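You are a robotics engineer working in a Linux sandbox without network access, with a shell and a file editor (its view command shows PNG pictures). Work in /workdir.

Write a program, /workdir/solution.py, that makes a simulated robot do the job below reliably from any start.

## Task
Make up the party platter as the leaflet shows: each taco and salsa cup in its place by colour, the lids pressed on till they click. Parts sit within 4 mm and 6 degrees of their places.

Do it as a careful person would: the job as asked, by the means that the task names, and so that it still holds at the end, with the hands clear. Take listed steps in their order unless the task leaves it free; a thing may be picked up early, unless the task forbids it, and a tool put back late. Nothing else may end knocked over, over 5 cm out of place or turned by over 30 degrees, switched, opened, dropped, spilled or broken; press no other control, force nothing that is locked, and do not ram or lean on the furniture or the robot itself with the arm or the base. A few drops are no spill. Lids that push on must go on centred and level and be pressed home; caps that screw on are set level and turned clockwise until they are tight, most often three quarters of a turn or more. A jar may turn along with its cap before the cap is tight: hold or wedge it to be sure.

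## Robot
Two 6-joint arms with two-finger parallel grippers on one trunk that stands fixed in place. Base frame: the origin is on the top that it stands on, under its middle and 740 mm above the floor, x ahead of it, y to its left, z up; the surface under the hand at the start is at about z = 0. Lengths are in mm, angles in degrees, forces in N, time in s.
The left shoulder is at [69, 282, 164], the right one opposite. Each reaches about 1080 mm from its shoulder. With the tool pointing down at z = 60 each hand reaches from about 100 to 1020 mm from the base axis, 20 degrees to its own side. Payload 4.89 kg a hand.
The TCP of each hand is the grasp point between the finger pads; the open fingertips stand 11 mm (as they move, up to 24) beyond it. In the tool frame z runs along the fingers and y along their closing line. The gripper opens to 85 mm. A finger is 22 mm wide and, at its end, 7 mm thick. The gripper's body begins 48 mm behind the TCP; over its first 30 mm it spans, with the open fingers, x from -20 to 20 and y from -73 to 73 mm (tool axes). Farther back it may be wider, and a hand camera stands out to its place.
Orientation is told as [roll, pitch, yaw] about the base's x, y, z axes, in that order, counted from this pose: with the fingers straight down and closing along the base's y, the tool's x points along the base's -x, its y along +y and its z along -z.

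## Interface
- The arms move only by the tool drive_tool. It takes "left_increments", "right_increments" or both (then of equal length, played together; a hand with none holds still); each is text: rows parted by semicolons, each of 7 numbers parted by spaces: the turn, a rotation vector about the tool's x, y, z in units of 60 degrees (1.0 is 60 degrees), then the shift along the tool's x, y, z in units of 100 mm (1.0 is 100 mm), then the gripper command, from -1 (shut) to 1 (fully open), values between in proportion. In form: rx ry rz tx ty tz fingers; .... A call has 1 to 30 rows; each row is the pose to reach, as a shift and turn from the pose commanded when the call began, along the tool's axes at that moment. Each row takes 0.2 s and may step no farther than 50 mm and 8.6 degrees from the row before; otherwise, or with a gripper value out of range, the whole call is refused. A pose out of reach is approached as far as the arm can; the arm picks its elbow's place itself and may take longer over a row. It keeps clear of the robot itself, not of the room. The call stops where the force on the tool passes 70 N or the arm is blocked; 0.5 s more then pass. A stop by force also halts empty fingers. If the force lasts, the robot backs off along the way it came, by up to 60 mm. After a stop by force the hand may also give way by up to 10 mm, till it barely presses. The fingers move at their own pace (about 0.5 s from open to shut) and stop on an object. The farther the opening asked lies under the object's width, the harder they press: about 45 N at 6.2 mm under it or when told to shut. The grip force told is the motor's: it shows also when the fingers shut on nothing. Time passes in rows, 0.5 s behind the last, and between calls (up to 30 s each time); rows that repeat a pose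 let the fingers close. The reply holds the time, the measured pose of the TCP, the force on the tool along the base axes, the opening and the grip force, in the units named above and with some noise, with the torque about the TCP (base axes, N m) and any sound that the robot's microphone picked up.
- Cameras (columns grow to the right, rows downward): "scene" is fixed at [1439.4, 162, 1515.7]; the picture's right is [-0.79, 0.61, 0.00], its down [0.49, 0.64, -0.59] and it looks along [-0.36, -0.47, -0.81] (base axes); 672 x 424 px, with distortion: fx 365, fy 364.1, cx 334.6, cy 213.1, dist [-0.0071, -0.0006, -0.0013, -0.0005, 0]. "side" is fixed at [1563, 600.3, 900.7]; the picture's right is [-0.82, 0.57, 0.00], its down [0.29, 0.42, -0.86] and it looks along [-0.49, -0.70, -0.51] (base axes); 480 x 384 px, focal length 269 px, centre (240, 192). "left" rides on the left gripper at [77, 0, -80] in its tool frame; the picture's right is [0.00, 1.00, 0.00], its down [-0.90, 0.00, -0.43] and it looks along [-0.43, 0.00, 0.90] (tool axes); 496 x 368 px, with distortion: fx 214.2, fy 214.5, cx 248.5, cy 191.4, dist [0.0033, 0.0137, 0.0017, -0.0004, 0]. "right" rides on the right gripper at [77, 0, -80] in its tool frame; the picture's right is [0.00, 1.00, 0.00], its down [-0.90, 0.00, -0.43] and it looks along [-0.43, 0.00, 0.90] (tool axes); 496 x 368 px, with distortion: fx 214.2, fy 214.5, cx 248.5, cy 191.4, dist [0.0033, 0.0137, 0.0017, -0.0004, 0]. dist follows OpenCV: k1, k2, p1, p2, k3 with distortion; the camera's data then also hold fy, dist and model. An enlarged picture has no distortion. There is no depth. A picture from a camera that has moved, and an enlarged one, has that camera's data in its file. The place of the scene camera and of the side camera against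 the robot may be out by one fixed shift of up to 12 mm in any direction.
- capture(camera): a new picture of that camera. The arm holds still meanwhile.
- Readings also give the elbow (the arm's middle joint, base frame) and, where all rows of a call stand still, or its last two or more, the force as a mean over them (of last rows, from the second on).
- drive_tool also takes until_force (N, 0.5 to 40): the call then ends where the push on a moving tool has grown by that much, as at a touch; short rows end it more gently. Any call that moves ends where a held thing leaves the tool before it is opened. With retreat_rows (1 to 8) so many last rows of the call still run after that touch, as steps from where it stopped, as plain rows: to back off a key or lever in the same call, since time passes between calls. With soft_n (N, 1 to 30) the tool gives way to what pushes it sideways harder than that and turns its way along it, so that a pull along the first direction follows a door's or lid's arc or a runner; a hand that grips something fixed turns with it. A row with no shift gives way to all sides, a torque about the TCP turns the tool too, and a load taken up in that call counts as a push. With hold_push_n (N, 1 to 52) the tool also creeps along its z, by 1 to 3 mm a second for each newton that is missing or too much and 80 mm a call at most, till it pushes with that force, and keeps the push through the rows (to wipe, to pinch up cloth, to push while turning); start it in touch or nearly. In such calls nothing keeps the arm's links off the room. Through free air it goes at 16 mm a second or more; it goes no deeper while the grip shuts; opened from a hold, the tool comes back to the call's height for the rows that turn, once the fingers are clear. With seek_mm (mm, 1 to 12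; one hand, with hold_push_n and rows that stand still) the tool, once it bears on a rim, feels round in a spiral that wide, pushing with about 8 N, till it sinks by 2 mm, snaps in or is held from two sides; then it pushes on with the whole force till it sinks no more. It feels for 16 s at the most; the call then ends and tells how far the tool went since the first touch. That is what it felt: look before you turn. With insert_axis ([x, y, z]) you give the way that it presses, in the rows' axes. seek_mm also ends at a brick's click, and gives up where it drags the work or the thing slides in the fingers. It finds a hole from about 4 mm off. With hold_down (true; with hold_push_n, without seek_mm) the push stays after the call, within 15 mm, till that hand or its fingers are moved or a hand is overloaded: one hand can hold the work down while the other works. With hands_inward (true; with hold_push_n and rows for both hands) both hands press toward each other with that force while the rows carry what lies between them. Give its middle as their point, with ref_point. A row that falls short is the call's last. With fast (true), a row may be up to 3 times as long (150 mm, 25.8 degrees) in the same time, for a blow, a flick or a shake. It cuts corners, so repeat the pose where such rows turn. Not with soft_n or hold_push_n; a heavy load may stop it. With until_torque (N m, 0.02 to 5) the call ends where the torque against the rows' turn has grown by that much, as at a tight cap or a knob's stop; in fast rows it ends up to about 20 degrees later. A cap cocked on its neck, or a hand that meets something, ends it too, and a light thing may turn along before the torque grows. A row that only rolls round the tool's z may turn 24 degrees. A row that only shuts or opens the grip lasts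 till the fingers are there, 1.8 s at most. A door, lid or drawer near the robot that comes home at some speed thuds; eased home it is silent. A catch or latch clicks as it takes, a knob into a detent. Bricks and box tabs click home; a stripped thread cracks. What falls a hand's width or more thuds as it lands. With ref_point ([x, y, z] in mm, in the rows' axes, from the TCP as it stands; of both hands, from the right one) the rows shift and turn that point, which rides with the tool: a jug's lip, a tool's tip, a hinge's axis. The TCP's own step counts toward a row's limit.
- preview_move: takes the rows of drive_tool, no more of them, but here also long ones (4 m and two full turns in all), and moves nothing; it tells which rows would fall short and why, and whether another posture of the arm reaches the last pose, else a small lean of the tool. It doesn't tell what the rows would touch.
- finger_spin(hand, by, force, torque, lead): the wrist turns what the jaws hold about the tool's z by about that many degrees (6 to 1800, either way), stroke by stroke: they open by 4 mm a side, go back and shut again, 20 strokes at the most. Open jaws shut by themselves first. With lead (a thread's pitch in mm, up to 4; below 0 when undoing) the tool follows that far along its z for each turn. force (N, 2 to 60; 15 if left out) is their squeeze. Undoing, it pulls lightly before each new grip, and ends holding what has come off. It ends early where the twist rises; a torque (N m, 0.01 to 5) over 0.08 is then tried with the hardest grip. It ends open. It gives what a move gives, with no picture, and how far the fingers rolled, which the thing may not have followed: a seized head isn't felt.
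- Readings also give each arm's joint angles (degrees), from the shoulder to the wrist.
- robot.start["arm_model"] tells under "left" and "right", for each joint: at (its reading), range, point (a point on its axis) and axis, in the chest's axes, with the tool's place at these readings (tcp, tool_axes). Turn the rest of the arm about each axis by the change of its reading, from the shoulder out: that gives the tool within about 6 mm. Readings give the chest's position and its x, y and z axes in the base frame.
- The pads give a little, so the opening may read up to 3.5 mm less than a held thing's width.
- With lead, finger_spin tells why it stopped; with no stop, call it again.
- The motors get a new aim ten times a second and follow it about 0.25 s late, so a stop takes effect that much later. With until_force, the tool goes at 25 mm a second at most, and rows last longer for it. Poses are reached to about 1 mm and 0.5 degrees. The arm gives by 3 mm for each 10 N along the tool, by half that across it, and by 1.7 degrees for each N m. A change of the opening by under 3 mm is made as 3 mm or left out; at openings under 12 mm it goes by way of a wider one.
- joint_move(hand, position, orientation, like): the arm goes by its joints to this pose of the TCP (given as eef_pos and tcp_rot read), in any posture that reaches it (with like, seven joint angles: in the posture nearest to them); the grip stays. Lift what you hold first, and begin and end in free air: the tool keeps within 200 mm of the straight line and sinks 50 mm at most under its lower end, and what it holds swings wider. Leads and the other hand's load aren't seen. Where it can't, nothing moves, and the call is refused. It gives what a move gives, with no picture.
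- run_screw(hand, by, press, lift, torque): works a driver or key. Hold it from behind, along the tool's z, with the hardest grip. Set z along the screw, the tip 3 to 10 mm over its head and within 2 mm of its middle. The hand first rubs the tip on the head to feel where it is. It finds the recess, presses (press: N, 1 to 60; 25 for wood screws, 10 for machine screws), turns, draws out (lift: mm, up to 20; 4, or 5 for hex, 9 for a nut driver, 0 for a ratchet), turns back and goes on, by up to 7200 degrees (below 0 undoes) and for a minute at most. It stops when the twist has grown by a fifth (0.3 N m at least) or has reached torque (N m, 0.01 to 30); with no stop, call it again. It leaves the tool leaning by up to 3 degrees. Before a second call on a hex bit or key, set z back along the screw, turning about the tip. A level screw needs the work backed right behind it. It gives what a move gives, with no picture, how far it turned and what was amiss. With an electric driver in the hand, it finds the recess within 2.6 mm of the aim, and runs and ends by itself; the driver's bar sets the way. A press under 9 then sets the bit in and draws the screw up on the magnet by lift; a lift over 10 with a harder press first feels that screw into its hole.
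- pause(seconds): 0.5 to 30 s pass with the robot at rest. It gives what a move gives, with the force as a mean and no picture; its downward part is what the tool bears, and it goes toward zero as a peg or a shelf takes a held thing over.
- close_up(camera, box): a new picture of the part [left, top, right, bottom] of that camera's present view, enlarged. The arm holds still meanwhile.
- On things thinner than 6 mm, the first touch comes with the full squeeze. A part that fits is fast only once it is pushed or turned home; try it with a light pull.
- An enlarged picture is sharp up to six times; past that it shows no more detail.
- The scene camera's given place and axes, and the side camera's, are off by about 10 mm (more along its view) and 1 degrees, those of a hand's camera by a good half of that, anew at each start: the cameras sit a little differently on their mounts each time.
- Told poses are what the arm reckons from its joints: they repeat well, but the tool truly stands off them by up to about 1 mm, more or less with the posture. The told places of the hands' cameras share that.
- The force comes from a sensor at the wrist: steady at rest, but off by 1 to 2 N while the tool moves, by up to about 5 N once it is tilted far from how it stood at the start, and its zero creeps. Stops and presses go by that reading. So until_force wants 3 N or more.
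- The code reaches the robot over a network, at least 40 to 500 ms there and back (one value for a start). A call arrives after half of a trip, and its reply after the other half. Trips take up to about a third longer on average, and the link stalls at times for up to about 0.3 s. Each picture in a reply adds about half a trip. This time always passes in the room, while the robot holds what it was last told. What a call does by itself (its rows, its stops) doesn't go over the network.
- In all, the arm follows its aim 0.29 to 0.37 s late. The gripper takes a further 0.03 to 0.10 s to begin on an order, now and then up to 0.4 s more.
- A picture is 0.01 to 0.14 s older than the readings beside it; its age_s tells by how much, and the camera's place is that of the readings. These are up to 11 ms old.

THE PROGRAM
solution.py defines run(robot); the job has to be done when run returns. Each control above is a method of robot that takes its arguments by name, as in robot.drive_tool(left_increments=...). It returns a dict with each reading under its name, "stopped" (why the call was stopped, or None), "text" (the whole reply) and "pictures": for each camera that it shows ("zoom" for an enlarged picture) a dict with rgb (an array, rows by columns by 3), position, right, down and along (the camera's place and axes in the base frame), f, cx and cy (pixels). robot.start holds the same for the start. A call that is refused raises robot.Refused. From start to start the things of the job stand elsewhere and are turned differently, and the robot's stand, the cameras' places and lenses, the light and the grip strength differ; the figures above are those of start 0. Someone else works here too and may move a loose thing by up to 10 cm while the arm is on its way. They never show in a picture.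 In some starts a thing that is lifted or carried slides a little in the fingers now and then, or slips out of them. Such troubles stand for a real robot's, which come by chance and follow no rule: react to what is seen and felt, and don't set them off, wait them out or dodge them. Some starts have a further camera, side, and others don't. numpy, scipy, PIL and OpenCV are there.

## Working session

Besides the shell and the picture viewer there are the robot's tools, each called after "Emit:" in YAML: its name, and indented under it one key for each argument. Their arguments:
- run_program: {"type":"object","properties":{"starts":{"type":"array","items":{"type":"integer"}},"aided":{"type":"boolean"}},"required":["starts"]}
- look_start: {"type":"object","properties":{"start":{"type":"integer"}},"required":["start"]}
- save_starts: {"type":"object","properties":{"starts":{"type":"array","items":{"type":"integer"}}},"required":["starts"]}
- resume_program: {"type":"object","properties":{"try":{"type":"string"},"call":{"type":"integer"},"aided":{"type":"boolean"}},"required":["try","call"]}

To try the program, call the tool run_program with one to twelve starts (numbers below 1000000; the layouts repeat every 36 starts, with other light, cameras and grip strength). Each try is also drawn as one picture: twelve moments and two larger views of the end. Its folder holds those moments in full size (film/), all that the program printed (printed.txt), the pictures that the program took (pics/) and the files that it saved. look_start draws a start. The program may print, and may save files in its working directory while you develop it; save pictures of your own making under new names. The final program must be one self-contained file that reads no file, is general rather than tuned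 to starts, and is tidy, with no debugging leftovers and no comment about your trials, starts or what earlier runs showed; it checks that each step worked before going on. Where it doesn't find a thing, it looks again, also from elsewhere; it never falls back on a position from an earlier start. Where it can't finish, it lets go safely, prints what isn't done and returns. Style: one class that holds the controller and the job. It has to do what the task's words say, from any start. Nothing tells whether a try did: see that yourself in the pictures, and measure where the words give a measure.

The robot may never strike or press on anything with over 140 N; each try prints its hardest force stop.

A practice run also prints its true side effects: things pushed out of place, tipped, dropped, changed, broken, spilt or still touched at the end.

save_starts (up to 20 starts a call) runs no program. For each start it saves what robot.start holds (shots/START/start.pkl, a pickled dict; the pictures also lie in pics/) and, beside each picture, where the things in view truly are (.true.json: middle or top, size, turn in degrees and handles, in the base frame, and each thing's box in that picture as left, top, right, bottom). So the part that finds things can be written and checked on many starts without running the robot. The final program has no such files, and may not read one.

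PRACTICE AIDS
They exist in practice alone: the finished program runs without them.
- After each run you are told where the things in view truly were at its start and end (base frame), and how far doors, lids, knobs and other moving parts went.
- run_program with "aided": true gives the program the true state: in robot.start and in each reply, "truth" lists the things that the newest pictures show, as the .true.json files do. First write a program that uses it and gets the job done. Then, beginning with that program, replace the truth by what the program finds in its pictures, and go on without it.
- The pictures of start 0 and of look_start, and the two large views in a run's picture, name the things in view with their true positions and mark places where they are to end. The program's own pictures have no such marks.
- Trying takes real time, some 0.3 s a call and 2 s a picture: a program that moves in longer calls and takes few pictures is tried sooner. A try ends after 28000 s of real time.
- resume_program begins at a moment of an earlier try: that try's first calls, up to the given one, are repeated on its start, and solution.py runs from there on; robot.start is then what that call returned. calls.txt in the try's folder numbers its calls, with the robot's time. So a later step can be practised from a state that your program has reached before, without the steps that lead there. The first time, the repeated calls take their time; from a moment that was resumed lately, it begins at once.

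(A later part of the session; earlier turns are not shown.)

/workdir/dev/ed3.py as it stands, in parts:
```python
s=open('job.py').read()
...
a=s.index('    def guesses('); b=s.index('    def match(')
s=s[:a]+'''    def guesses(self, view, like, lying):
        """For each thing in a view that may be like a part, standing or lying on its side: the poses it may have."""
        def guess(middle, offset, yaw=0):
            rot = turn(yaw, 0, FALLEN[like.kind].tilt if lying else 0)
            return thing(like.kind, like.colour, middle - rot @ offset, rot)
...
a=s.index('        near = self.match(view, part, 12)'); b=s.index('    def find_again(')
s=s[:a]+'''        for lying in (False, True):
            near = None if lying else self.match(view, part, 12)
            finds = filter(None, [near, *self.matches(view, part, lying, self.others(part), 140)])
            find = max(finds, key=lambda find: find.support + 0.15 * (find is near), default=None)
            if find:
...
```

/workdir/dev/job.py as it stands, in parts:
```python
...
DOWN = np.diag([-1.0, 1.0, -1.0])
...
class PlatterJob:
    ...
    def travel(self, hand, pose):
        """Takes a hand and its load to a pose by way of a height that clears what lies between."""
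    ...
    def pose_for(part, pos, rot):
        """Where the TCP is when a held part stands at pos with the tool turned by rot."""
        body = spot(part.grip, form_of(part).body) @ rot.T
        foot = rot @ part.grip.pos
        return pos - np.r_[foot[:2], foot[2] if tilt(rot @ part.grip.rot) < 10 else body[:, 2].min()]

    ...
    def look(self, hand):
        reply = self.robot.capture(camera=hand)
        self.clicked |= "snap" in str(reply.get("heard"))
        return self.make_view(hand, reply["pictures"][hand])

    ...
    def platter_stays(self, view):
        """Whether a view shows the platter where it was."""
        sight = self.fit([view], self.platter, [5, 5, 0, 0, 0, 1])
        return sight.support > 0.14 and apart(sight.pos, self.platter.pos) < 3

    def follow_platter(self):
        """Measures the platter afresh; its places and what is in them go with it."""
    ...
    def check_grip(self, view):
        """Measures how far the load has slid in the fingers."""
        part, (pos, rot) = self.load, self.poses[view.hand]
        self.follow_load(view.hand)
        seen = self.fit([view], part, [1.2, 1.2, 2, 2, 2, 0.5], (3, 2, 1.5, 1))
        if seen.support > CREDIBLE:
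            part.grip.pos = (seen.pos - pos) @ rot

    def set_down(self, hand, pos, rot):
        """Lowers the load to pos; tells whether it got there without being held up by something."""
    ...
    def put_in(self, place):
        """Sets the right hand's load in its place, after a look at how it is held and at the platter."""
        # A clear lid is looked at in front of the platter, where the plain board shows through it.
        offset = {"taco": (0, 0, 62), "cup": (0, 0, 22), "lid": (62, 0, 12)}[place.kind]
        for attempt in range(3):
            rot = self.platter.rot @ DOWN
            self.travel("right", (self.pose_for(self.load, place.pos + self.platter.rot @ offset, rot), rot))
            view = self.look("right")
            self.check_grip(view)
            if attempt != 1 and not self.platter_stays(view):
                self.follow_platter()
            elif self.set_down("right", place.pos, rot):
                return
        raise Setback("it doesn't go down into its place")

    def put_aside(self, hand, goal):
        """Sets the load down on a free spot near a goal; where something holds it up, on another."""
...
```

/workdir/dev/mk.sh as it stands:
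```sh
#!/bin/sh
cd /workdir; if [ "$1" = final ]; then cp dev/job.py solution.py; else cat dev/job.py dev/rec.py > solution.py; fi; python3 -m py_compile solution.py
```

View /workdir/runs/030_start38/film.png

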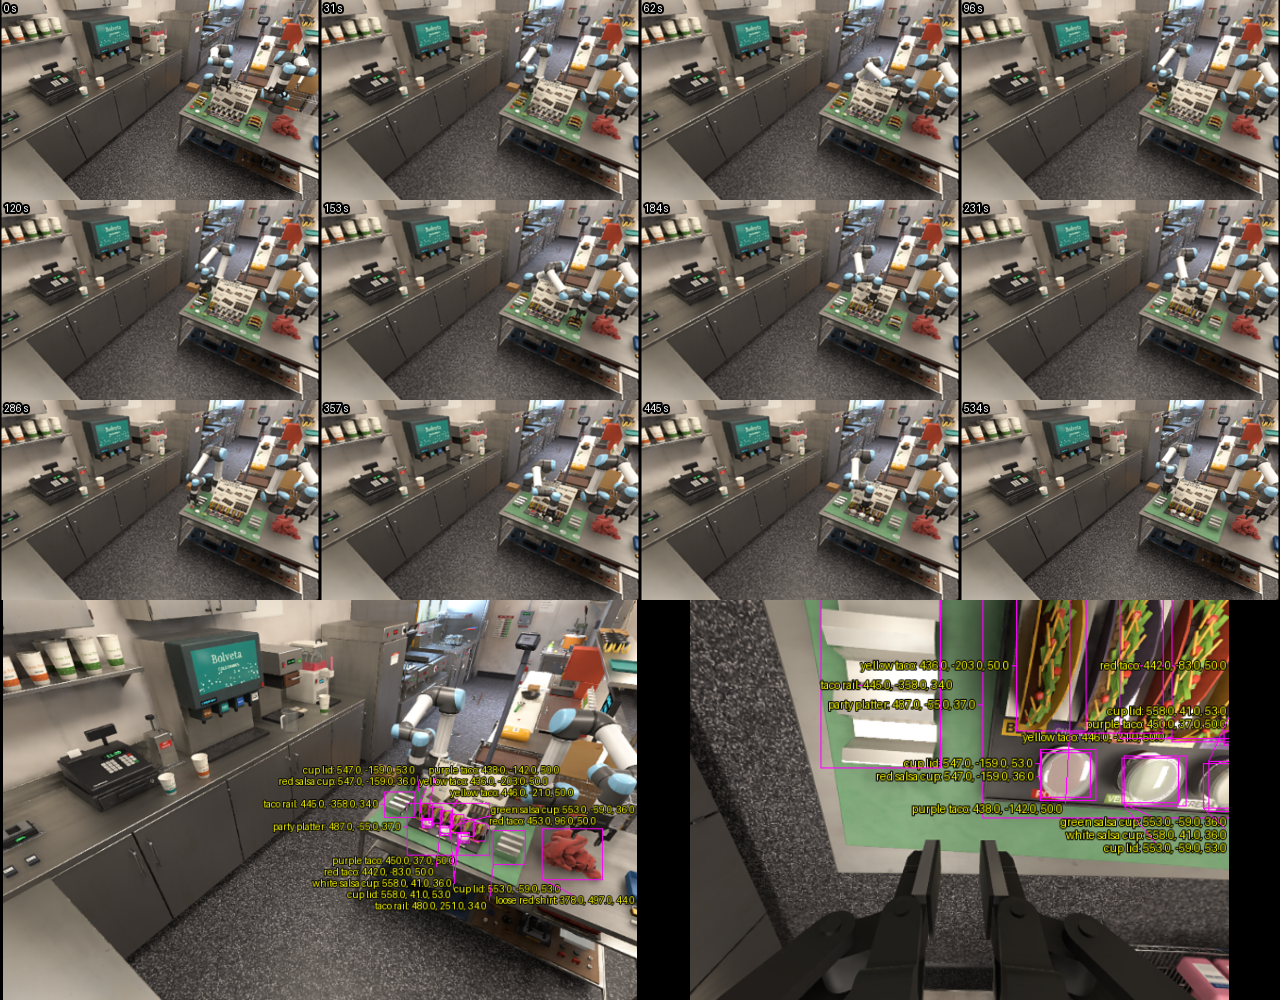

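```bash
cd /workdir; echo; grep -l "slipped" runs/*/printed.txt; grep -h "Moving the\|Interrupted\|Setting it down\|Drawing back" runs/01[6-9]*/printed.txt runs/02[01]*/printed.txt runs/030*/printed.txt | sort | uniq -c
```

```text
runs/019_start7/printed.txt
runs/028_start38/printed.txt
      1 Moving the green cup: the fingers didn't close on it
      1 Moving the purple taco: it slipped out of the fingers
      1 Moving the red cup: it isn't where it was seen
      7 Moving the white cup: it isn't where it was seen
      1 Moving the white cup: neither hand can get at it
      1 Moving the yellow taco: it isn't where it was seen
     40 Moving the yellow taco: neither hand can get at it
```

```bash
cd /workdir; cat > dev/unused.py <<'EOF'
import ast, re, sys, collections
src = open('/workdir/dev/job.py').read(); tree = ast.parse(src)
loads = collections.Counter(n.id for n in ast.walk(tree) if isinstance(n, ast.Name) and isinstance(n.ctx, ast.Load))
attrs = collections.Counter(n.attr for n in ast.walk(tree) if isinstance(n, ast.Attribute) and isinstance(n.ctx, ast.Load))
for n in tree.body:
    names = []
    if isinstance(n, (ast.FunctionDef, ast.ClassDef)): names = [n.name]
    if isinstance(n, ast.Assign): names = [m.id for t in n.targets for m in ast.walk(t) if isinstance(m, ast.Name)]
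    if isinstance(n, (ast.Import, ast.ImportFrom)): names = [a.asname or a.name for a in n.names]
    for x in names:
        if not loads[x]: print('unused global', x)
for f in ast.walk(tree):
    if isinstance(f, ast.FunctionDef):
        if not loads[f.name] and not attrs[f.name]: print('unused function', f.name)
        st = {m.id for m in ast.walk(f) if isinstance(m, ast.Name) and isinstance(m.ctx, ast.Store)} | {a.arg for a in f.args.args}
        ld = {m.id for m in ast.walk(f) if isinstance(m, ast.Name) and isinstance(m.ctx, ast.Load)}
        for x in st - ld - {'_'}: print('unused local', f.name, x)
stored = {n.attr for n in ast.walk(tree) if isinstance(n, ast.Attribute) and isinstance(n.ctx, ast.Store)}
stored |= {k.arg for n in ast.walk(tree) if isinstance(n, ast.Call) and getattr(n.func, 'id', '') in ('SimpleNamespace', 'moved') for k in n.keywords if k.arg}
print('attributes never read', [x for x in stored if not attrs[x]])
print('long', [i + 1 for i, l in enumerate(src.split('\n')) if len(l) > 120])
EOF
python3 dev/unused.py
```

```text
unused global run
unused function __init__
attributes never read ['top', 'floor']
long []
```

```bash
cd /workdir; python3 - <<'EOF'
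p='dev/job.py'; s=open(p).read()
old='''        offset = {"taco": (0, 0, 62), "cup": (0, 0, 22), "lid": (62, 0, 12)}[place.kind]
        for attempt in range(3):
            rot = self.platter.rot @ DOWN
            self.travel("right", (self.pose_for(self.load, place.pos + self.platter.rot @ offset, rot), rot))
            view = self.look("right")
            self.check_grip(view)
            if attempt != 1 and not self.platter_stays(view):
                self.follow_platter()
            elif self.set_down("right", place.pos, rot):
                return
'''
new='''        offset = {"taco": (0, 0, 62), "cup": (0, 0, 22), "lid": (62, 0, 12)}[place.kind]
        measured = False
        for _ in range(3):
            rot = self.platter.rot @ DOWN
            self.travel("right", (self.pose_for(self.load, place.pos + self.platter.rot @ offset, rot), rot))
            view = self.look("right")
            self.check_grip(view)
            if not measured and not self.platter_stays(view):
                self.follow_platter()
                measured = True
            elif self.set_down("right", place.pos, rot):
                return
'''
assert old in s; open(p,'w').write(s.replace(old,new))
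EOF
sh dev/mk.sh; echo built
```

```text
built
```

Emit:
run_program:
  starts: [72,76,77,80,83,86,88,92]
  aided: true

```text
start 72: the program did not end by itself; ended at 1332 s after 701 calls; force stops 1, the hardest at 79 N; side effects: none; picture: runs/031_start72/film.png
truly, at the start (base frame, mm): party platter middle [501.0, -56.0, 37.0], turned 89.0 degrees; yellow taco middle [337.0, -359.0, 41.0], turned 176.0 degrees; purple taco middle [542.0, 248.0, 43.0], turned 179.0 degrees; red taco middle [422.0, 251.0, 43.0], turned 179.0 degrees; yellow taco middle [530.0, -362.0, 43.0], turned 179.0 degrees; purple taco middle [470.0, -360.0, 43.0], turned 179.0 degrees; red taco middle [482.0, 249.0, 43.0], turned 179.0 degrees; red salsa cup middle [682.0, -428.0, 29.0], turned 86.0 degrees; green salsa cup middle [658.0, -219.0, 29.0], turned 89.0 degrees; white salsa cup middle [700.0, -296.0, 29.0], turned 38.0 degrees; cup lid middle [670.0, -11.0, 18.0], turned -107.0 degrees; cup lid middle [675.0, 161.0, 18.0], turned 34.0 degrees; cup lid middle [629.0, 273.0, 18.0], turned -75.0 degrees; taco rail middle [482.0, 249.0, 34.0], turned 179.0 degrees; loose red shirt middle [378.0, 497.0, 44.0], its own corners (two of the hem, then the upper outer ends) [[473.0, 507.0, 5.0], [368.0, 478.0, 2.0], [458.0, 627.0, 12.0], [448.0, 438.0, 1.0]], the middle of its top edge [267.0, 530.0, 5.0], 12% lying open; taco rail middle [470.0, -360.0, 34.0], turned 179.0 degrees
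truly, at the end (base frame, mm): party platter middle [501.0, -56.0, 37.0], turned 89.0 degrees; yellow taco middle [459.0, -25.0, 50.0], turned 89.0 degrees; purple taco middle [460.0, 36.0, 50.0], turned 89.0 degrees; red taco middle [461.0, 95.0, 50.0], turned 89.0 degrees; yellow taco middle [455.0, -206.0, 50.0], turned 89.0 degrees; purple taco middle [456.0, -145.0, 50.0], turned 89.0 degrees; red taco middle [458.0, -85.0, 50.0], turned 89.0 degrees; red salsa cup middle [669.0, 44.0, 35.0], turned -140.0 degrees; green salsa cup middle [564.0, -57.0, 36.0], turned 111.0 degrees; white salsa cup middle [568.0, 44.0, 36.0], turned 36.0 degrees; cup lid middle [666.0, 60.0, 41.0], turned 28.0 degrees; cup lid middle [657.0, 116.0, 18.0], turned 78.0 degrees; cup lid middle [629.0, 273.0, 18.0], turned -75.0 degrees; taco rail middle [482.0, 249.0, 34.0], turned 179.0 degrees; green prep board middle [441.0, -55.0, 6.0], turned 89.0 degrees; loose red shirt middle [378.0, 497.0, 44.0], its own corners (two of the hem, then the upper outer ends) [[473.0, 507.0, 5.0], [368.0, 478.0, 2.0], [458.0, 627.0, 12.0], [448.0, 438.0, 1.0]], the middle of its top edge [267.0, 530.0, 5.0], 12% lying open
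 T0 err[ -1.3 -13.4 -22.5] T0/72
626   locate lid None False [161 105  12] d0.0 s0.45 T0 err[ -1.3 -13.4 -22.5] T0/72
628   locate lid None True [177 105   7] d15.8 s0.43 T22 err[ 12.2 -13.6 -28.2] T21/72
632   locate lid None False [179  99   6] d0.0 s0.43 T22 err[ 14.  -18.9 -28.9] T22/72
Moving the lid: it isn't where it was seen
634   locate lid None False [179  99   6] d0.0 s0.43 T22 err[ 14.  -18.9 -28.9] T22/72
636   locate lid None False [179  99   6] d0.0 s0.43 T22 err[ 14.  -18.9 -28.9] T22/72
640   locate lid None False [169  97   9] d0.0 s0.41 T25 err[  4.3 -20.3 -25.9] T24/72
Moving the lid: it isn't where it was seen
642   locate lid None False [169  97   9] d0.0 s0.41 T25 err[  4.3 -20.3 -25.9] T24/72
644   locate lid None False [169  97   9] d0.0 s0.41 T25 err[  4.3 -20.3 -25.9] T24/72
646   locate lid None False [169  97   9] d0.0 s0.41 T25 err[  4.3 -20.3 -25.9] T24/72
650   locate lid None False [177 104  10] d0.0 s0.49 T28 err[ 11.3 -13.  -25.6] T27/72
Moving the lid: it isn't where it was seen
652   locate lid None False [177 104  10] d0.0 s0.49 T28 err[ 11.3 -13.  -25.6] T27/72
654   locate lid None False [177 104  10] d0.0 s0.49 T28 err[ 11.3 -13.  -25.6] T27/72
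675 survey 10 missing [[], ['red'], []]
t 1331.8 calls 701
Traceback (most recent call last):
  File "solution.py", line 1201, in run
    try: j.run()
         ~~~~~^^
  File "solution.py", line 1124, in run
    self.close_cups()
    ~~~~~~~~~~~~~~~^^
  File "solution.py", line 1100, in close_cups
    self.fill(place)
    ~~~~~~~~~^^^^^^^
  File "solution.py", line 1057, in fill
    seen = self.bring(part, place)
  File "solution.py", line 999, in bring
    plan = self.pick_up(part)
  File "solution.py", line 1173, in pick_up
    p = super().pick_up(part); h = p.hand
  File "solution.py", line 898, in pick_up
    self.drive(hand, [(plan.pos + form.low * UP, plan.rot)])
    ~~~~~~~~~~^^^^^^^^^^^^^^^^^^^^^^^^^^^^^^^^^^^^^^^^^^^^^^
  File "solution.py", line 279, in drive
    self.note(self.robot.drive_tool(**{hand + "_increments": text}, **options))
              ~~~~~~~~~~~~~~~~~~~~~^^^^^^^^^^^^^^^^^^^^^^^^^^^^^^^^^^^^^^^^^^^
  File "solution.py", line 1150, in f
    if s.n > 700: raise KeyboardInterrupt
                  ^^^^^^^^^^^^^^^^^^^^^^^
KeyboardInterrupt

start 76: the program ran to its end; ended at 475 s after 308 calls; force stops 0; side effects: none; picture: runs/031_start76/film.png
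truly, at the start (base frame, mm): party platter middle [492.0, -43.0, 37.0], turned 88.0 degrees; yellow taco middle [357.0, -412.0, 41.0], turned 92.0 degrees; purple taco middle [537.0, 261.0, 43.0], turned 178.0 degrees; red taco middle [417.0, 265.0, 43.0], turned 178.0 degrees; yellow taco middle [518.0, -348.0, 43.0], turned 178.0 degrees; purple taco middle [458.0, -347.0, 43.0], turned 178.0 degrees; red taco middle [477.0, 263.0, 43.0], turned 178.0 degrees; red salsa cup middle [595.0, -405.0, 29.0], turned -154.0 degrees; green salsa cup middle [657.0, -143.0, 29.0], turned 15.0 degrees; white salsa cup middle [680.0, -298.0, 29.0], turned 163.0 degrees; cup lid middle [671.0, 43.0, 18.0], turned 42.0 degrees; cup lid middle [660.0, 197.0, 18.0], turned 88.0 degrees; cup lid middle [642.0, 283.0, 18.0], turned 60.0 degrees; taco rail middle [477.0, 263.0, 34.0], turned 178.0 degrees; loose red shirt middle [378.0, 497.0, 44.0], its own corners (two of the hem, then the upper outer ends) [[473.0, 507.0, 5.0], [368.0, 478.0, 2.0], [458.0, 627.0, 12.0], [448.0, 438.0, 1.0]], the middle of its top edge [267.0, 530.0, 5.0], 12% lying open; green prep board middle [433.0, -41.0, 6.0], turned 88.0 degrees
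truly, at the end (base frame, mm): party platter middle [493.0, -42.0, 37.0], turned 88.0 degrees; yellow taco middle [451.0, -12.0, 50.0], turned 89.0 degrees; purple taco middle [451.0, 48.0, 50.0], turned 88.0 degrees; red taco middle [454.0, 109.0, 50.0], turned 88.0 degrees; yellow taco middle [446.0, -192.0, 50.0], turned 88.0 degrees; purple taco middle [446.0, -132.0, 50.0], turned 88.0 degrees; red taco middle [449.0, -72.0, 50.0], turned 88.0 degrees; red salsa cup middle [555.0, -144.0, 36.0], turned -156.0 degrees; green salsa cup middle [558.0, -44.0, 36.0], turned 12.0 degrees; white salsa cup middle [561.0, 56.0, 36.0], turned 162.0 degrees; cup lid middle [555.0, -144.0, 53.0], turned 40.0 degrees; cup lid middle [558.0, -44.0, 53.0], turned 117.0 degrees; cup lid middle [561.0, 56.0, 53.0], turned 102.0 degrees; taco rail middle [458.0, -347.0, 34.0], turned 178.0 degrees; loose red shirt middle [378.0, 497.0, 44.0], its own corners (two of the hem, then the upper outer ends) [[473.0, 507.0, 5.0], [368.0, 478.0, 2.0], [458.0, 627.0, 12.0], [448.0, 438.0, 1.0]], the middle of its top edge [267.0, 530.0, 5.0], 12% lying open; taco rail middle [477.0, 263.0, 34.0], turned 178.0 degrees
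39 survey 1 missing [[], [], []]
Moving the lid: it slipped out of the fingers
The platter is made up.
t 474.7 calls 308

start 77: the program ran to its end; ended at 535 s after 295 calls; force stops 0; side effects: none; picture: runs/031_start77/film.png
truly, at the start (base frame, mm): party platter middle [503.0, -80.0, 37.0], turned 90.0 degrees; yellow taco middle [416.0, -384.0, 43.0], turned 180.0 degrees; purple taco middle [540.0, 225.0, 43.0], turned 180.0 degrees; red taco middle [420.0, 226.0, 43.0], turned 180.0 degrees; yellow taco middle [536.0, -385.0, 43.0], turned 180.0 degrees; purple taco middle [476.0, -384.0, 43.0], turned 180.0 degrees; red taco middle [480.0, 226.0, 43.0], turned 180.0 degrees; red salsa cup middle [665.0, -425.0, 29.0], turned 172.0 degrees; green salsa cup middle [710.0, -168.0, 29.0], turned -128.0 degrees; white salsa cup middle [698.0, -311.0, 29.0], turned -95.0 degrees; cup lid middle [664.0, 79.0, 18.0], turned 90.0 degrees; cup lid middle [689.0, 164.0, 18.0], turned 157.0 degrees; cup lid middle [572.0, 420.0, 6.0], turned 178.0 degrees; green prep board middle [443.0, -79.0, 6.0], turned 90.0 degrees; taco rail middle [480.0, 226.0, 34.0], turned 180.0 degrees; platter leaflet middle [276.0, -78.0, 145.0], turned 90.0 degrees
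truly, at the end (base frame, mm): party platter middle [503.0, -80.0, 37.0], turned 90.0 degrees; yellow taco middle [459.0, -230.0, 50.0], turned 89.0 degrees; purple taco middle [460.0, 10.0, 50.0], turned 89.0 degrees; red taco middle [460.0, 70.0, 50.0], turned 89.0 degrees; yellow taco middle [460.0, -50.0, 50.0], turned 90.0 degrees; purple taco middle [459.0, -171.0, 50.0], turned 90.0 degrees; red taco middle [459.0, -110.0, 50.0], turned 89.0 degrees; red salsa cup middle [568.0, -181.0, 36.0], turned 172.0 degrees; green salsa cup middle [567.0, -81.0, 36.0], turned -127.0 degrees; white salsa cup middle [567.0, 20.0, 36.0], turned -95.0 degrees; cup lid middle [568.0, -181.0, 53.0], turned 89.0 degrees; cup lid middle [567.0, -81.0, 53.0], turned -158.0 degrees; cup lid middle [567.0, 20.0, 53.0], turned -137.0 degrees; taco rail middle [476.0, -384.0, 34.0], turned 180.0 degrees; loose red shirt middle [378.0, 497.0, 44.0], its own corners (two of the hem, then the upper outer ends) [[473.0, 506.0, 5.0], [368.0, 478.0, 2.0], [459.0, 626.0, 12.0], [448.0, 437.0, 1.0]], the middle of its top edge [267.0, 530.0, 5.0], 12% lying open; green prep board middle [443.0, -79.0, 6.0], turned 90.0 degrees
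39 survey 1 missing [[], [], []]
The platter is made up.
t 535.0 calls 295

start 80: the program ran to its end; ended at 452 s after 279 calls; force stops 0; side effects: none; picture: runs/031_start80/film.png
truly, at the start (base frame, mm): party platter middle [500.0, -70.0, 37.0], turned 90.0 degrees; yellow taco middle [357.0, -368.0, 41.0], turned -175.0 degrees; purple taco middle [535.0, 235.0, 43.0], turned 180.0 degrees; red taco middle [415.0, 235.0, 43.0], turned 180.0 degrees; yellow taco middle [535.0, -375.0, 43.0], turned 180.0 degrees; purple taco middle [475.0, -375.0, 43.0], turned 180.0 degrees; red taco middle [475.0, 235.0, 43.0], turned 180.0 degrees; red salsa cup middle [689.0, -324.0, 29.0], turned -127.0 degrees; green salsa cup middle [675.0, -121.0, 29.0], turned 0.0 degrees; white salsa cup middle [679.0, -205.0, 29.0], turned 155.0 degrees; cup lid middle [689.0, 35.0, 18.0], turned 24.0 degrees; cup lid middle [637.0, 168.0, 18.0], turned 81.0 degrees; cup lid middle [635.0, 296.0, 18.0], turned -121.0 degrees; taco rail middle [475.0, 235.0, 34.0], turned 180.0 degrees; taco rail middle [475.0, -375.0, 34.0], turned 180.0 degrees; green prep board middle [440.0, -70.0, 6.0], turned 90.0 degrees
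truly, at the end (base frame, mm): party platter middle [500.0, -70.0, 37.0], turned 90.0 degrees; yellow taco middle [457.0, -40.0, 50.0], turned 90.0 degrees; purple taco middle [456.0, 20.0, 50.0], turned 90.0 degrees; red taco middle [457.0, 79.0, 50.0], turned 90.0 degrees; yellow taco middle [457.0, -221.0, 50.0], turned 90.0 degrees; purple taco middle [457.0, -159.0, 50.0], turned 90.0 degrees; red taco middle [457.0, -100.0, 50.0], turned 90.0 degrees; red salsa cup middle [565.0, -171.0, 36.0], turned -126.0 degrees; green salsa cup middle [564.0, -70.0, 36.0], turned 1.0 degrees; white salsa cup middle [565.0, 30.0, 36.0], turned 155.0 degrees; cup lid middle [565.0, -171.0, 53.0], turned 24.0 degrees; cup lid middle [564.0, -70.0, 53.0], turned 81.0 degrees; cup lid middle [565.0, 30.0, 53.0], turned -165.0 degrees; taco rail middle [475.0, -375.0, 34.0], turned 180.0 degrees; loose red shirt middle [378.0, 497.0, 44.0], its own corners (two of the hem, then the upper outer ends) [[473.0, 506.0, 5.0], [368.0, 478.0, 2.0], [459.0, 626.0, 12.0], [448.0, 437.0, 1.0]], the middle of its top edge [267.0, 530.0, 5.0], 12% lying open; green prep board middle [440.0, -70.0, 6.0], turned 90.0 degrees
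39 survey 1 missing [[], [], []]
The platter is made up.
t 452.4 calls 279

start 83: the program ran to its end; ended at 461 s after 295 calls; force stops 0; side effects: none; picture: runs/031_start83/film.png
truly, at the start (base frame, mm): party platter middle [496.0, -58.0, 37.0], turned 89.0 degrees; yellow taco middle [355.0, -399.0, 41.0], turned -173.0 degrees; purple taco middle [537.0, 246.0, 43.0], turned 179.0 degrees; red taco middle [417.0, 248.0, 43.0], turned 179.0 degrees; yellow taco middle [526.0, -364.0, 43.0], turned 179.0 degrees; purple taco middle [466.0, -363.0, 43.0], turned 179.0 degrees; red taco middle [477.0, 247.0, 43.0], turned 179.0 degrees; red salsa cup middle [683.0, -374.0, 29.0], turned -150.0 degrees; green salsa cup middle [686.0, -190.0, 29.0], turned 60.0 degrees; white salsa cup middle [670.0, -287.0, 29.0], turned -5.0 degrees; cup lid middle [693.0, 11.0, 18.0], turned 87.0 degrees; cup lid middle [693.0, 195.0, 18.0], turned 174.0 degrees; cup lid middle [635.0, 295.0, 18.0], turned 126.0 degrees; green prep board middle [436.0, -57.0, 6.0], turned 89.0 degrees; taco rail middle [466.0, -363.0, 34.0], turned 179.0 degrees; platter leaflet middle [270.0, -54.0, 145.0], turned 89.0 degrees
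truly, at the end (base frame, mm): party platter middle [496.0, -58.0, 37.0], turned 89.0 degrees; yellow taco middle [454.0, -28.0, 50.0], turned 89.0 degrees; purple taco middle [453.0, 32.0, 50.0], turned 89.0 degrees; red taco middle [455.0, 92.0, 50.0], turned 89.0 degrees; yellow taco middle [450.0, -208.0, 50.0], turned 89.0 degrees; purple taco middle [451.0, -147.0, 50.0], turned 89.0 degrees; red taco middle [452.0, -88.0, 50.0], turned 89.0 degrees; red salsa cup middle [560.0, -159.0, 36.0], turned -151.0 degrees; green salsa cup middle [561.0, -59.0, 36.0], turned 58.0 degrees; white salsa cup middle [563.0, 41.0, 36.0], turned -6.0 degrees; cup lid middle [560.0, -159.0, 53.0], turned 86.0 degrees; cup lid middle [561.0, -59.0, 53.0], turned -142.0 degrees; cup lid middle [563.0, 41.0, 53.0], turned 167.0 degrees; taco rail middle [466.0, -363.0, 34.0], turned 179.0 degrees; loose red shirt middle [378.0, 497.0, 44.0], its own corners (two of the hem, then the upper outer ends) [[473.0, 506.0, 5.0], [368.0, 478.0, 2.0], [459.0, 626.0, 12.0], [448.0, 437.0, 1.0]], the middle of its top edge [267.0, 530.0, 5.0], 12% lying open; taco rail middle [477.0, 247.0, 34.0], turned 179.0 degrees
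39 survey 1 missing [[], [], []]
228   locate lid None True [164 184  12] d84.7 s0.72 T0 err[-0.2 -0.9  0.5] T0/0
The platter is made up.
t 461.1 calls 295

start 86: the program ran to its end; ended at 513 s after 276 calls; force stops 0; side effects: none; picture: runs/031_start86/film.png
truly, at the start (base frame, mm): party platter middle [496.0, -77.0, 37.0], turned 90.0 degrees; yellow taco middle [321.0, -365.0, 41.0], turned 179.0 degrees; purple taco middle [531.0, 228.0, 43.0], turned 180.0 degrees; red taco middle [411.0, 228.0, 43.0], turned 180.0 degrees; yellow taco middle [531.0, -382.0, 43.0], turned 180.0 degrees; purple taco middle [471.0, -382.0, 43.0], turned 180.0 degrees; red taco middle [471.0, 228.0, 43.0], turned 180.0 degrees; red salsa cup middle [658.0, -463.0, 29.0], turned 31.0 degrees; green salsa cup middle [656.0, -237.0, 29.0], turned 90.0 degrees; white salsa cup middle [674.0, -320.0, 29.0], turned -174.0 degrees; cup lid middle [694.0, 32.0, 18.0], turned 50.0 degrees; cup lid middle [637.0, 179.0, 18.0], turned -8.0 degrees; cup lid middle [637.0, 306.0, 18.0], turned -125.0 degrees; taco rail middle [471.0, 228.0, 34.0], turned 180.0 degrees; green prep board middle [436.0, -77.0, 6.0], turned 90.0 degrees; loose red shirt middle [378.0, 497.0, 44.0], its own corners (two of the hem, then the upper outer ends) [[473.0, 506.0, 5.0], [368.0, 478.0, 2.0], [459.0, 626.0, 12.0], [448.0, 437.0, 1.0]], the middle of its top edge [267.0, 530.0, 5.0], 12% lying open
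truly, at the end (base frame, mm): party platter middle [496.0, -77.0, 37.0], turned 90.0 degrees; yellow taco middle [453.0, -46.0, 50.0], turned 90.0 degrees; purple taco middle [452.0, 13.0, 50.0], turned 90.0 degrees; red taco middle [453.0, 74.0, 50.0], turned 90.0 degrees; yellow taco middle [454.0, -228.0, 50.0], turned 90.0 degrees; purple taco middle [452.0, -166.0, 50.0], turned 90.0 degrees; red taco middle [453.0, -106.0, 50.0], turned 90.0 degrees; red salsa cup middle [561.0, -176.0, 36.0], turned 33.0 degrees; green salsa cup middle [561.0, -76.0, 36.0], turned 85.0 degrees; white salsa cup middle [562.0, 23.0, 36.0], turned -174.0 degrees; cup lid middle [561.0, -176.0, 53.0], turned 50.0 degrees; cup lid middle [561.0, -76.0, 53.0], turned -8.0 degrees; cup lid middle [562.0, 23.0, 53.0], turned -169.0 degrees; taco rail middle [471.0, -382.0, 34.0], turned 180.0 degrees; loose red shirt middle [378.0, 497.0, 44.0], its own corners (two of the hem, then the upper outer ends) [[473.0, 506.0, 5.0], [368.0, 478.0, 2.0], [459.0, 626.0, 12.0], [448.0, 437.0, 1.0]], the middle of its top edge [267.0, 530.0, 5.0], 12% lying open; green prep board middle [436.0, -77.0, 6.0], turned 90.0 degrees
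39 survey 1 missing [[], [], []]
The platter is made up.
t 513.1 calls 276

start 88: the program ran to its end; ended at 445 s after 278 calls; force stops 0; side effects: none; picture: runs/031_start88/film.png
truly, at the start (base frame, mm): party platter middle [497.0, -62.0, 37.0], turned 90.0 degrees; yellow taco middle [412.0, -367.0, 43.0], turned 180.0 degrees; purple taco middle [532.0, 243.0, 43.0], turned 180.0 degrees; red taco middle [412.0, 243.0, 43.0], turned 180.0 degrees; yellow taco middle [532.0, -367.0, 43.0], turned 180.0 degrees; purple taco middle [472.0, -367.0, 43.0], turned 180.0 degrees; red taco middle [472.0, 243.0, 43.0], turned 180.0 degrees; red salsa cup middle [617.0, -408.0, 29.0], turned -30.0 degrees; green salsa cup middle [680.0, -155.0, 29.0], turned 19.0 degrees; white salsa cup middle [700.0, -255.0, 29.0], turned -58.0 degrees; cup lid middle [662.0, 54.0, 18.0], turned 1.0 degrees; cup lid middle [626.0, 184.0, 18.0], turned 38.0 degrees; cup lid middle [679.0, 301.0, 18.0], turned -173.0 degrees; taco rail middle [472.0, 243.0, 34.0], turned 180.0 degrees; taco rail middle [472.0, -367.0, 34.0], turned 180.0 degrees; loose red shirt middle [378.0, 497.0, 44.0], its own corners (two of the hem, then the upper outer ends) [[473.0, 506.0, 5.0], [368.0, 478.0, 2.0], [459.0, 626.0, 12.0], [448.0, 437.0, 1.0]], the middle of its top edge [267.0, 530.0, 5.0], 12% lying open
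truly, at the end (base frame, mm): party platter middle [497.0, -62.0, 37.0], turned 90.0 degrees; yellow taco middle [454.0, -212.0, 50.0], turned 90.0 degrees; purple taco middle [453.0, 27.0, 50.0], turned 90.0 degrees; red taco middle [453.0, 88.0, 50.0], turned 90.0 degrees; yellow taco middle [453.0, -32.0, 50.0], turned 90.0 degrees; purple taco middle [453.0, -152.0, 50.0], turned 90.0 degrees; red taco middle [453.0, -92.0, 50.0], turned 90.0 degrees; red salsa cup middle [563.0, -163.0, 36.0], turned -29.0 degrees; green salsa cup middle [563.0, -62.0, 36.0], turned 19.0 degrees; white salsa cup middle [561.0, 37.0, 36.0], turned -58.0 degrees; cup lid middle [563.0, -163.0, 53.0], turned 2.0 degrees; cup lid middle [563.0, -62.0, 53.0], turned 37.0 degrees; cup lid middle [561.0, 37.0, 53.0], turned 142.0 degrees; taco rail middle [472.0, -367.0, 34.0], turned 180.0 degrees; loose red shirt middle [378.0, 497.0, 44.0], its own corners (two of the hem, then the upper outer ends) [[473.0, 506.0, 5.0], [368.0, 478.0, 2.0], [459.0, 626.0, 12.0], [448.0, 437.0, 1.0]], the middle of its top edge [267.0, 530.0, 5.0], 12% lying open; green prep board middle [437.0, -62.0, 6.0], turned 90.0 degrees
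39 survey 1 missing [[], [], []]
The platter is made up.
t 444.5 calls 278

start 92: the program ran to its end; ended at 465 s after 279 calls; force stops 0; side effects: none; picture: runs/031_start92/film.png
truly, at the start (base frame, mm): party platter middle [493.0, -69.0, 37.0], turned 88.0 degrees; yellow taco middle [397.0, -371.0, 43.0], turned 178.0 degrees; purple taco middle [538.0, 234.0, 43.0], turned 178.0 degrees; red taco middle [418.0, 239.0, 43.0], turned 178.0 degrees; yellow taco middle [517.0, -375.0, 43.0], turned 178.0 degrees; purple taco middle [457.0, -373.0, 43.0], turned 178.0 degrees; red taco middle [478.0, 236.0, 43.0], turned 178.0 degrees; red salsa cup middle [620.0, -407.0, 29.0], turned 99.0 degrees; green salsa cup middle [655.0, -136.0, 29.0], turned -37.0 degrees; white salsa cup middle [690.0, -228.0, 29.0], turned 118.0 degrees; cup lid middle [669.0, 71.0, 18.0], turned 52.0 degrees; cup lid middle [637.0, 163.0, 18.0], turned -176.0 degrees; cup lid middle [543.0, 400.0, 6.0], turned 0.0 degrees; taco rail middle [478.0, 236.0, 34.0], turned 178.0 degrees; loose red shirt middle [378.0, 497.0, 44.0], its own corners (two of the hem, then the upper outer ends) [[473.0, 506.0, 5.0], [368.0, 478.0, 2.0], [459.0, 626.0, 12.0], [448.0, 437.0, 1.0]], the middle of its top edge [267.0, 530.0, 5.0], 12% lying open; green prep board middle [433.0, -67.0, 6.0], turned 88.0 degrees
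truly, at the end (base frame, mm): party platter middle [493.0, -69.0, 37.0], turned 88.0 degrees; yellow taco middle [444.0, -217.0, 50.0], turned 88.0 degrees; purple taco middle [453.0, 22.0, 50.0], turned 88.0 degrees; red taco middle [455.0, 82.0, 50.0], turned 88.0 degrees; yellow taco middle [451.0, -36.0, 50.0], turned 88.0 degrees; purple taco middle [446.0, -157.0, 50.0], turned 88.0 degrees; red taco middle [448.0, -97.0, 50.0], turned 88.0 degrees; red salsa cup middle [554.0, -172.0, 36.0], turned 98.0 degrees; green salsa cup middle [558.0, -71.0, 36.0], turned -39.0 degrees; white salsa cup middle [562.0, 29.0, 36.0], turned 117.0 degrees; cup lid middle [554.0, -172.0, 53.0], turned 50.0 degrees; cup lid middle [558.0, -71.0, 53.0], turned -177.0 degrees; cup lid middle [562.0, 29.0, 53.0], turned 41.0 degrees; taco rail middle [457.0, -373.0, 34.0], turned 178.0 degrees; loose red shirt middle [378.0, 497.0, 44.0], its own corners (two of the hem, then the upper outer ends) [[473.0, 506.0, 5.0], [368.0, 478.0, 2.0], [459.0, 626.0, 12.0], [448.0, 437.0, 1.0]], the middle of its top edge [267.0, 530.0, 5.0], 12% lying open; green prep board middle [433.0, -67.0, 6.0], turned 88.0 degrees
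39 survey 1 missing [[], [], []]
The platter is made up.
t 465.2 calls 279
```

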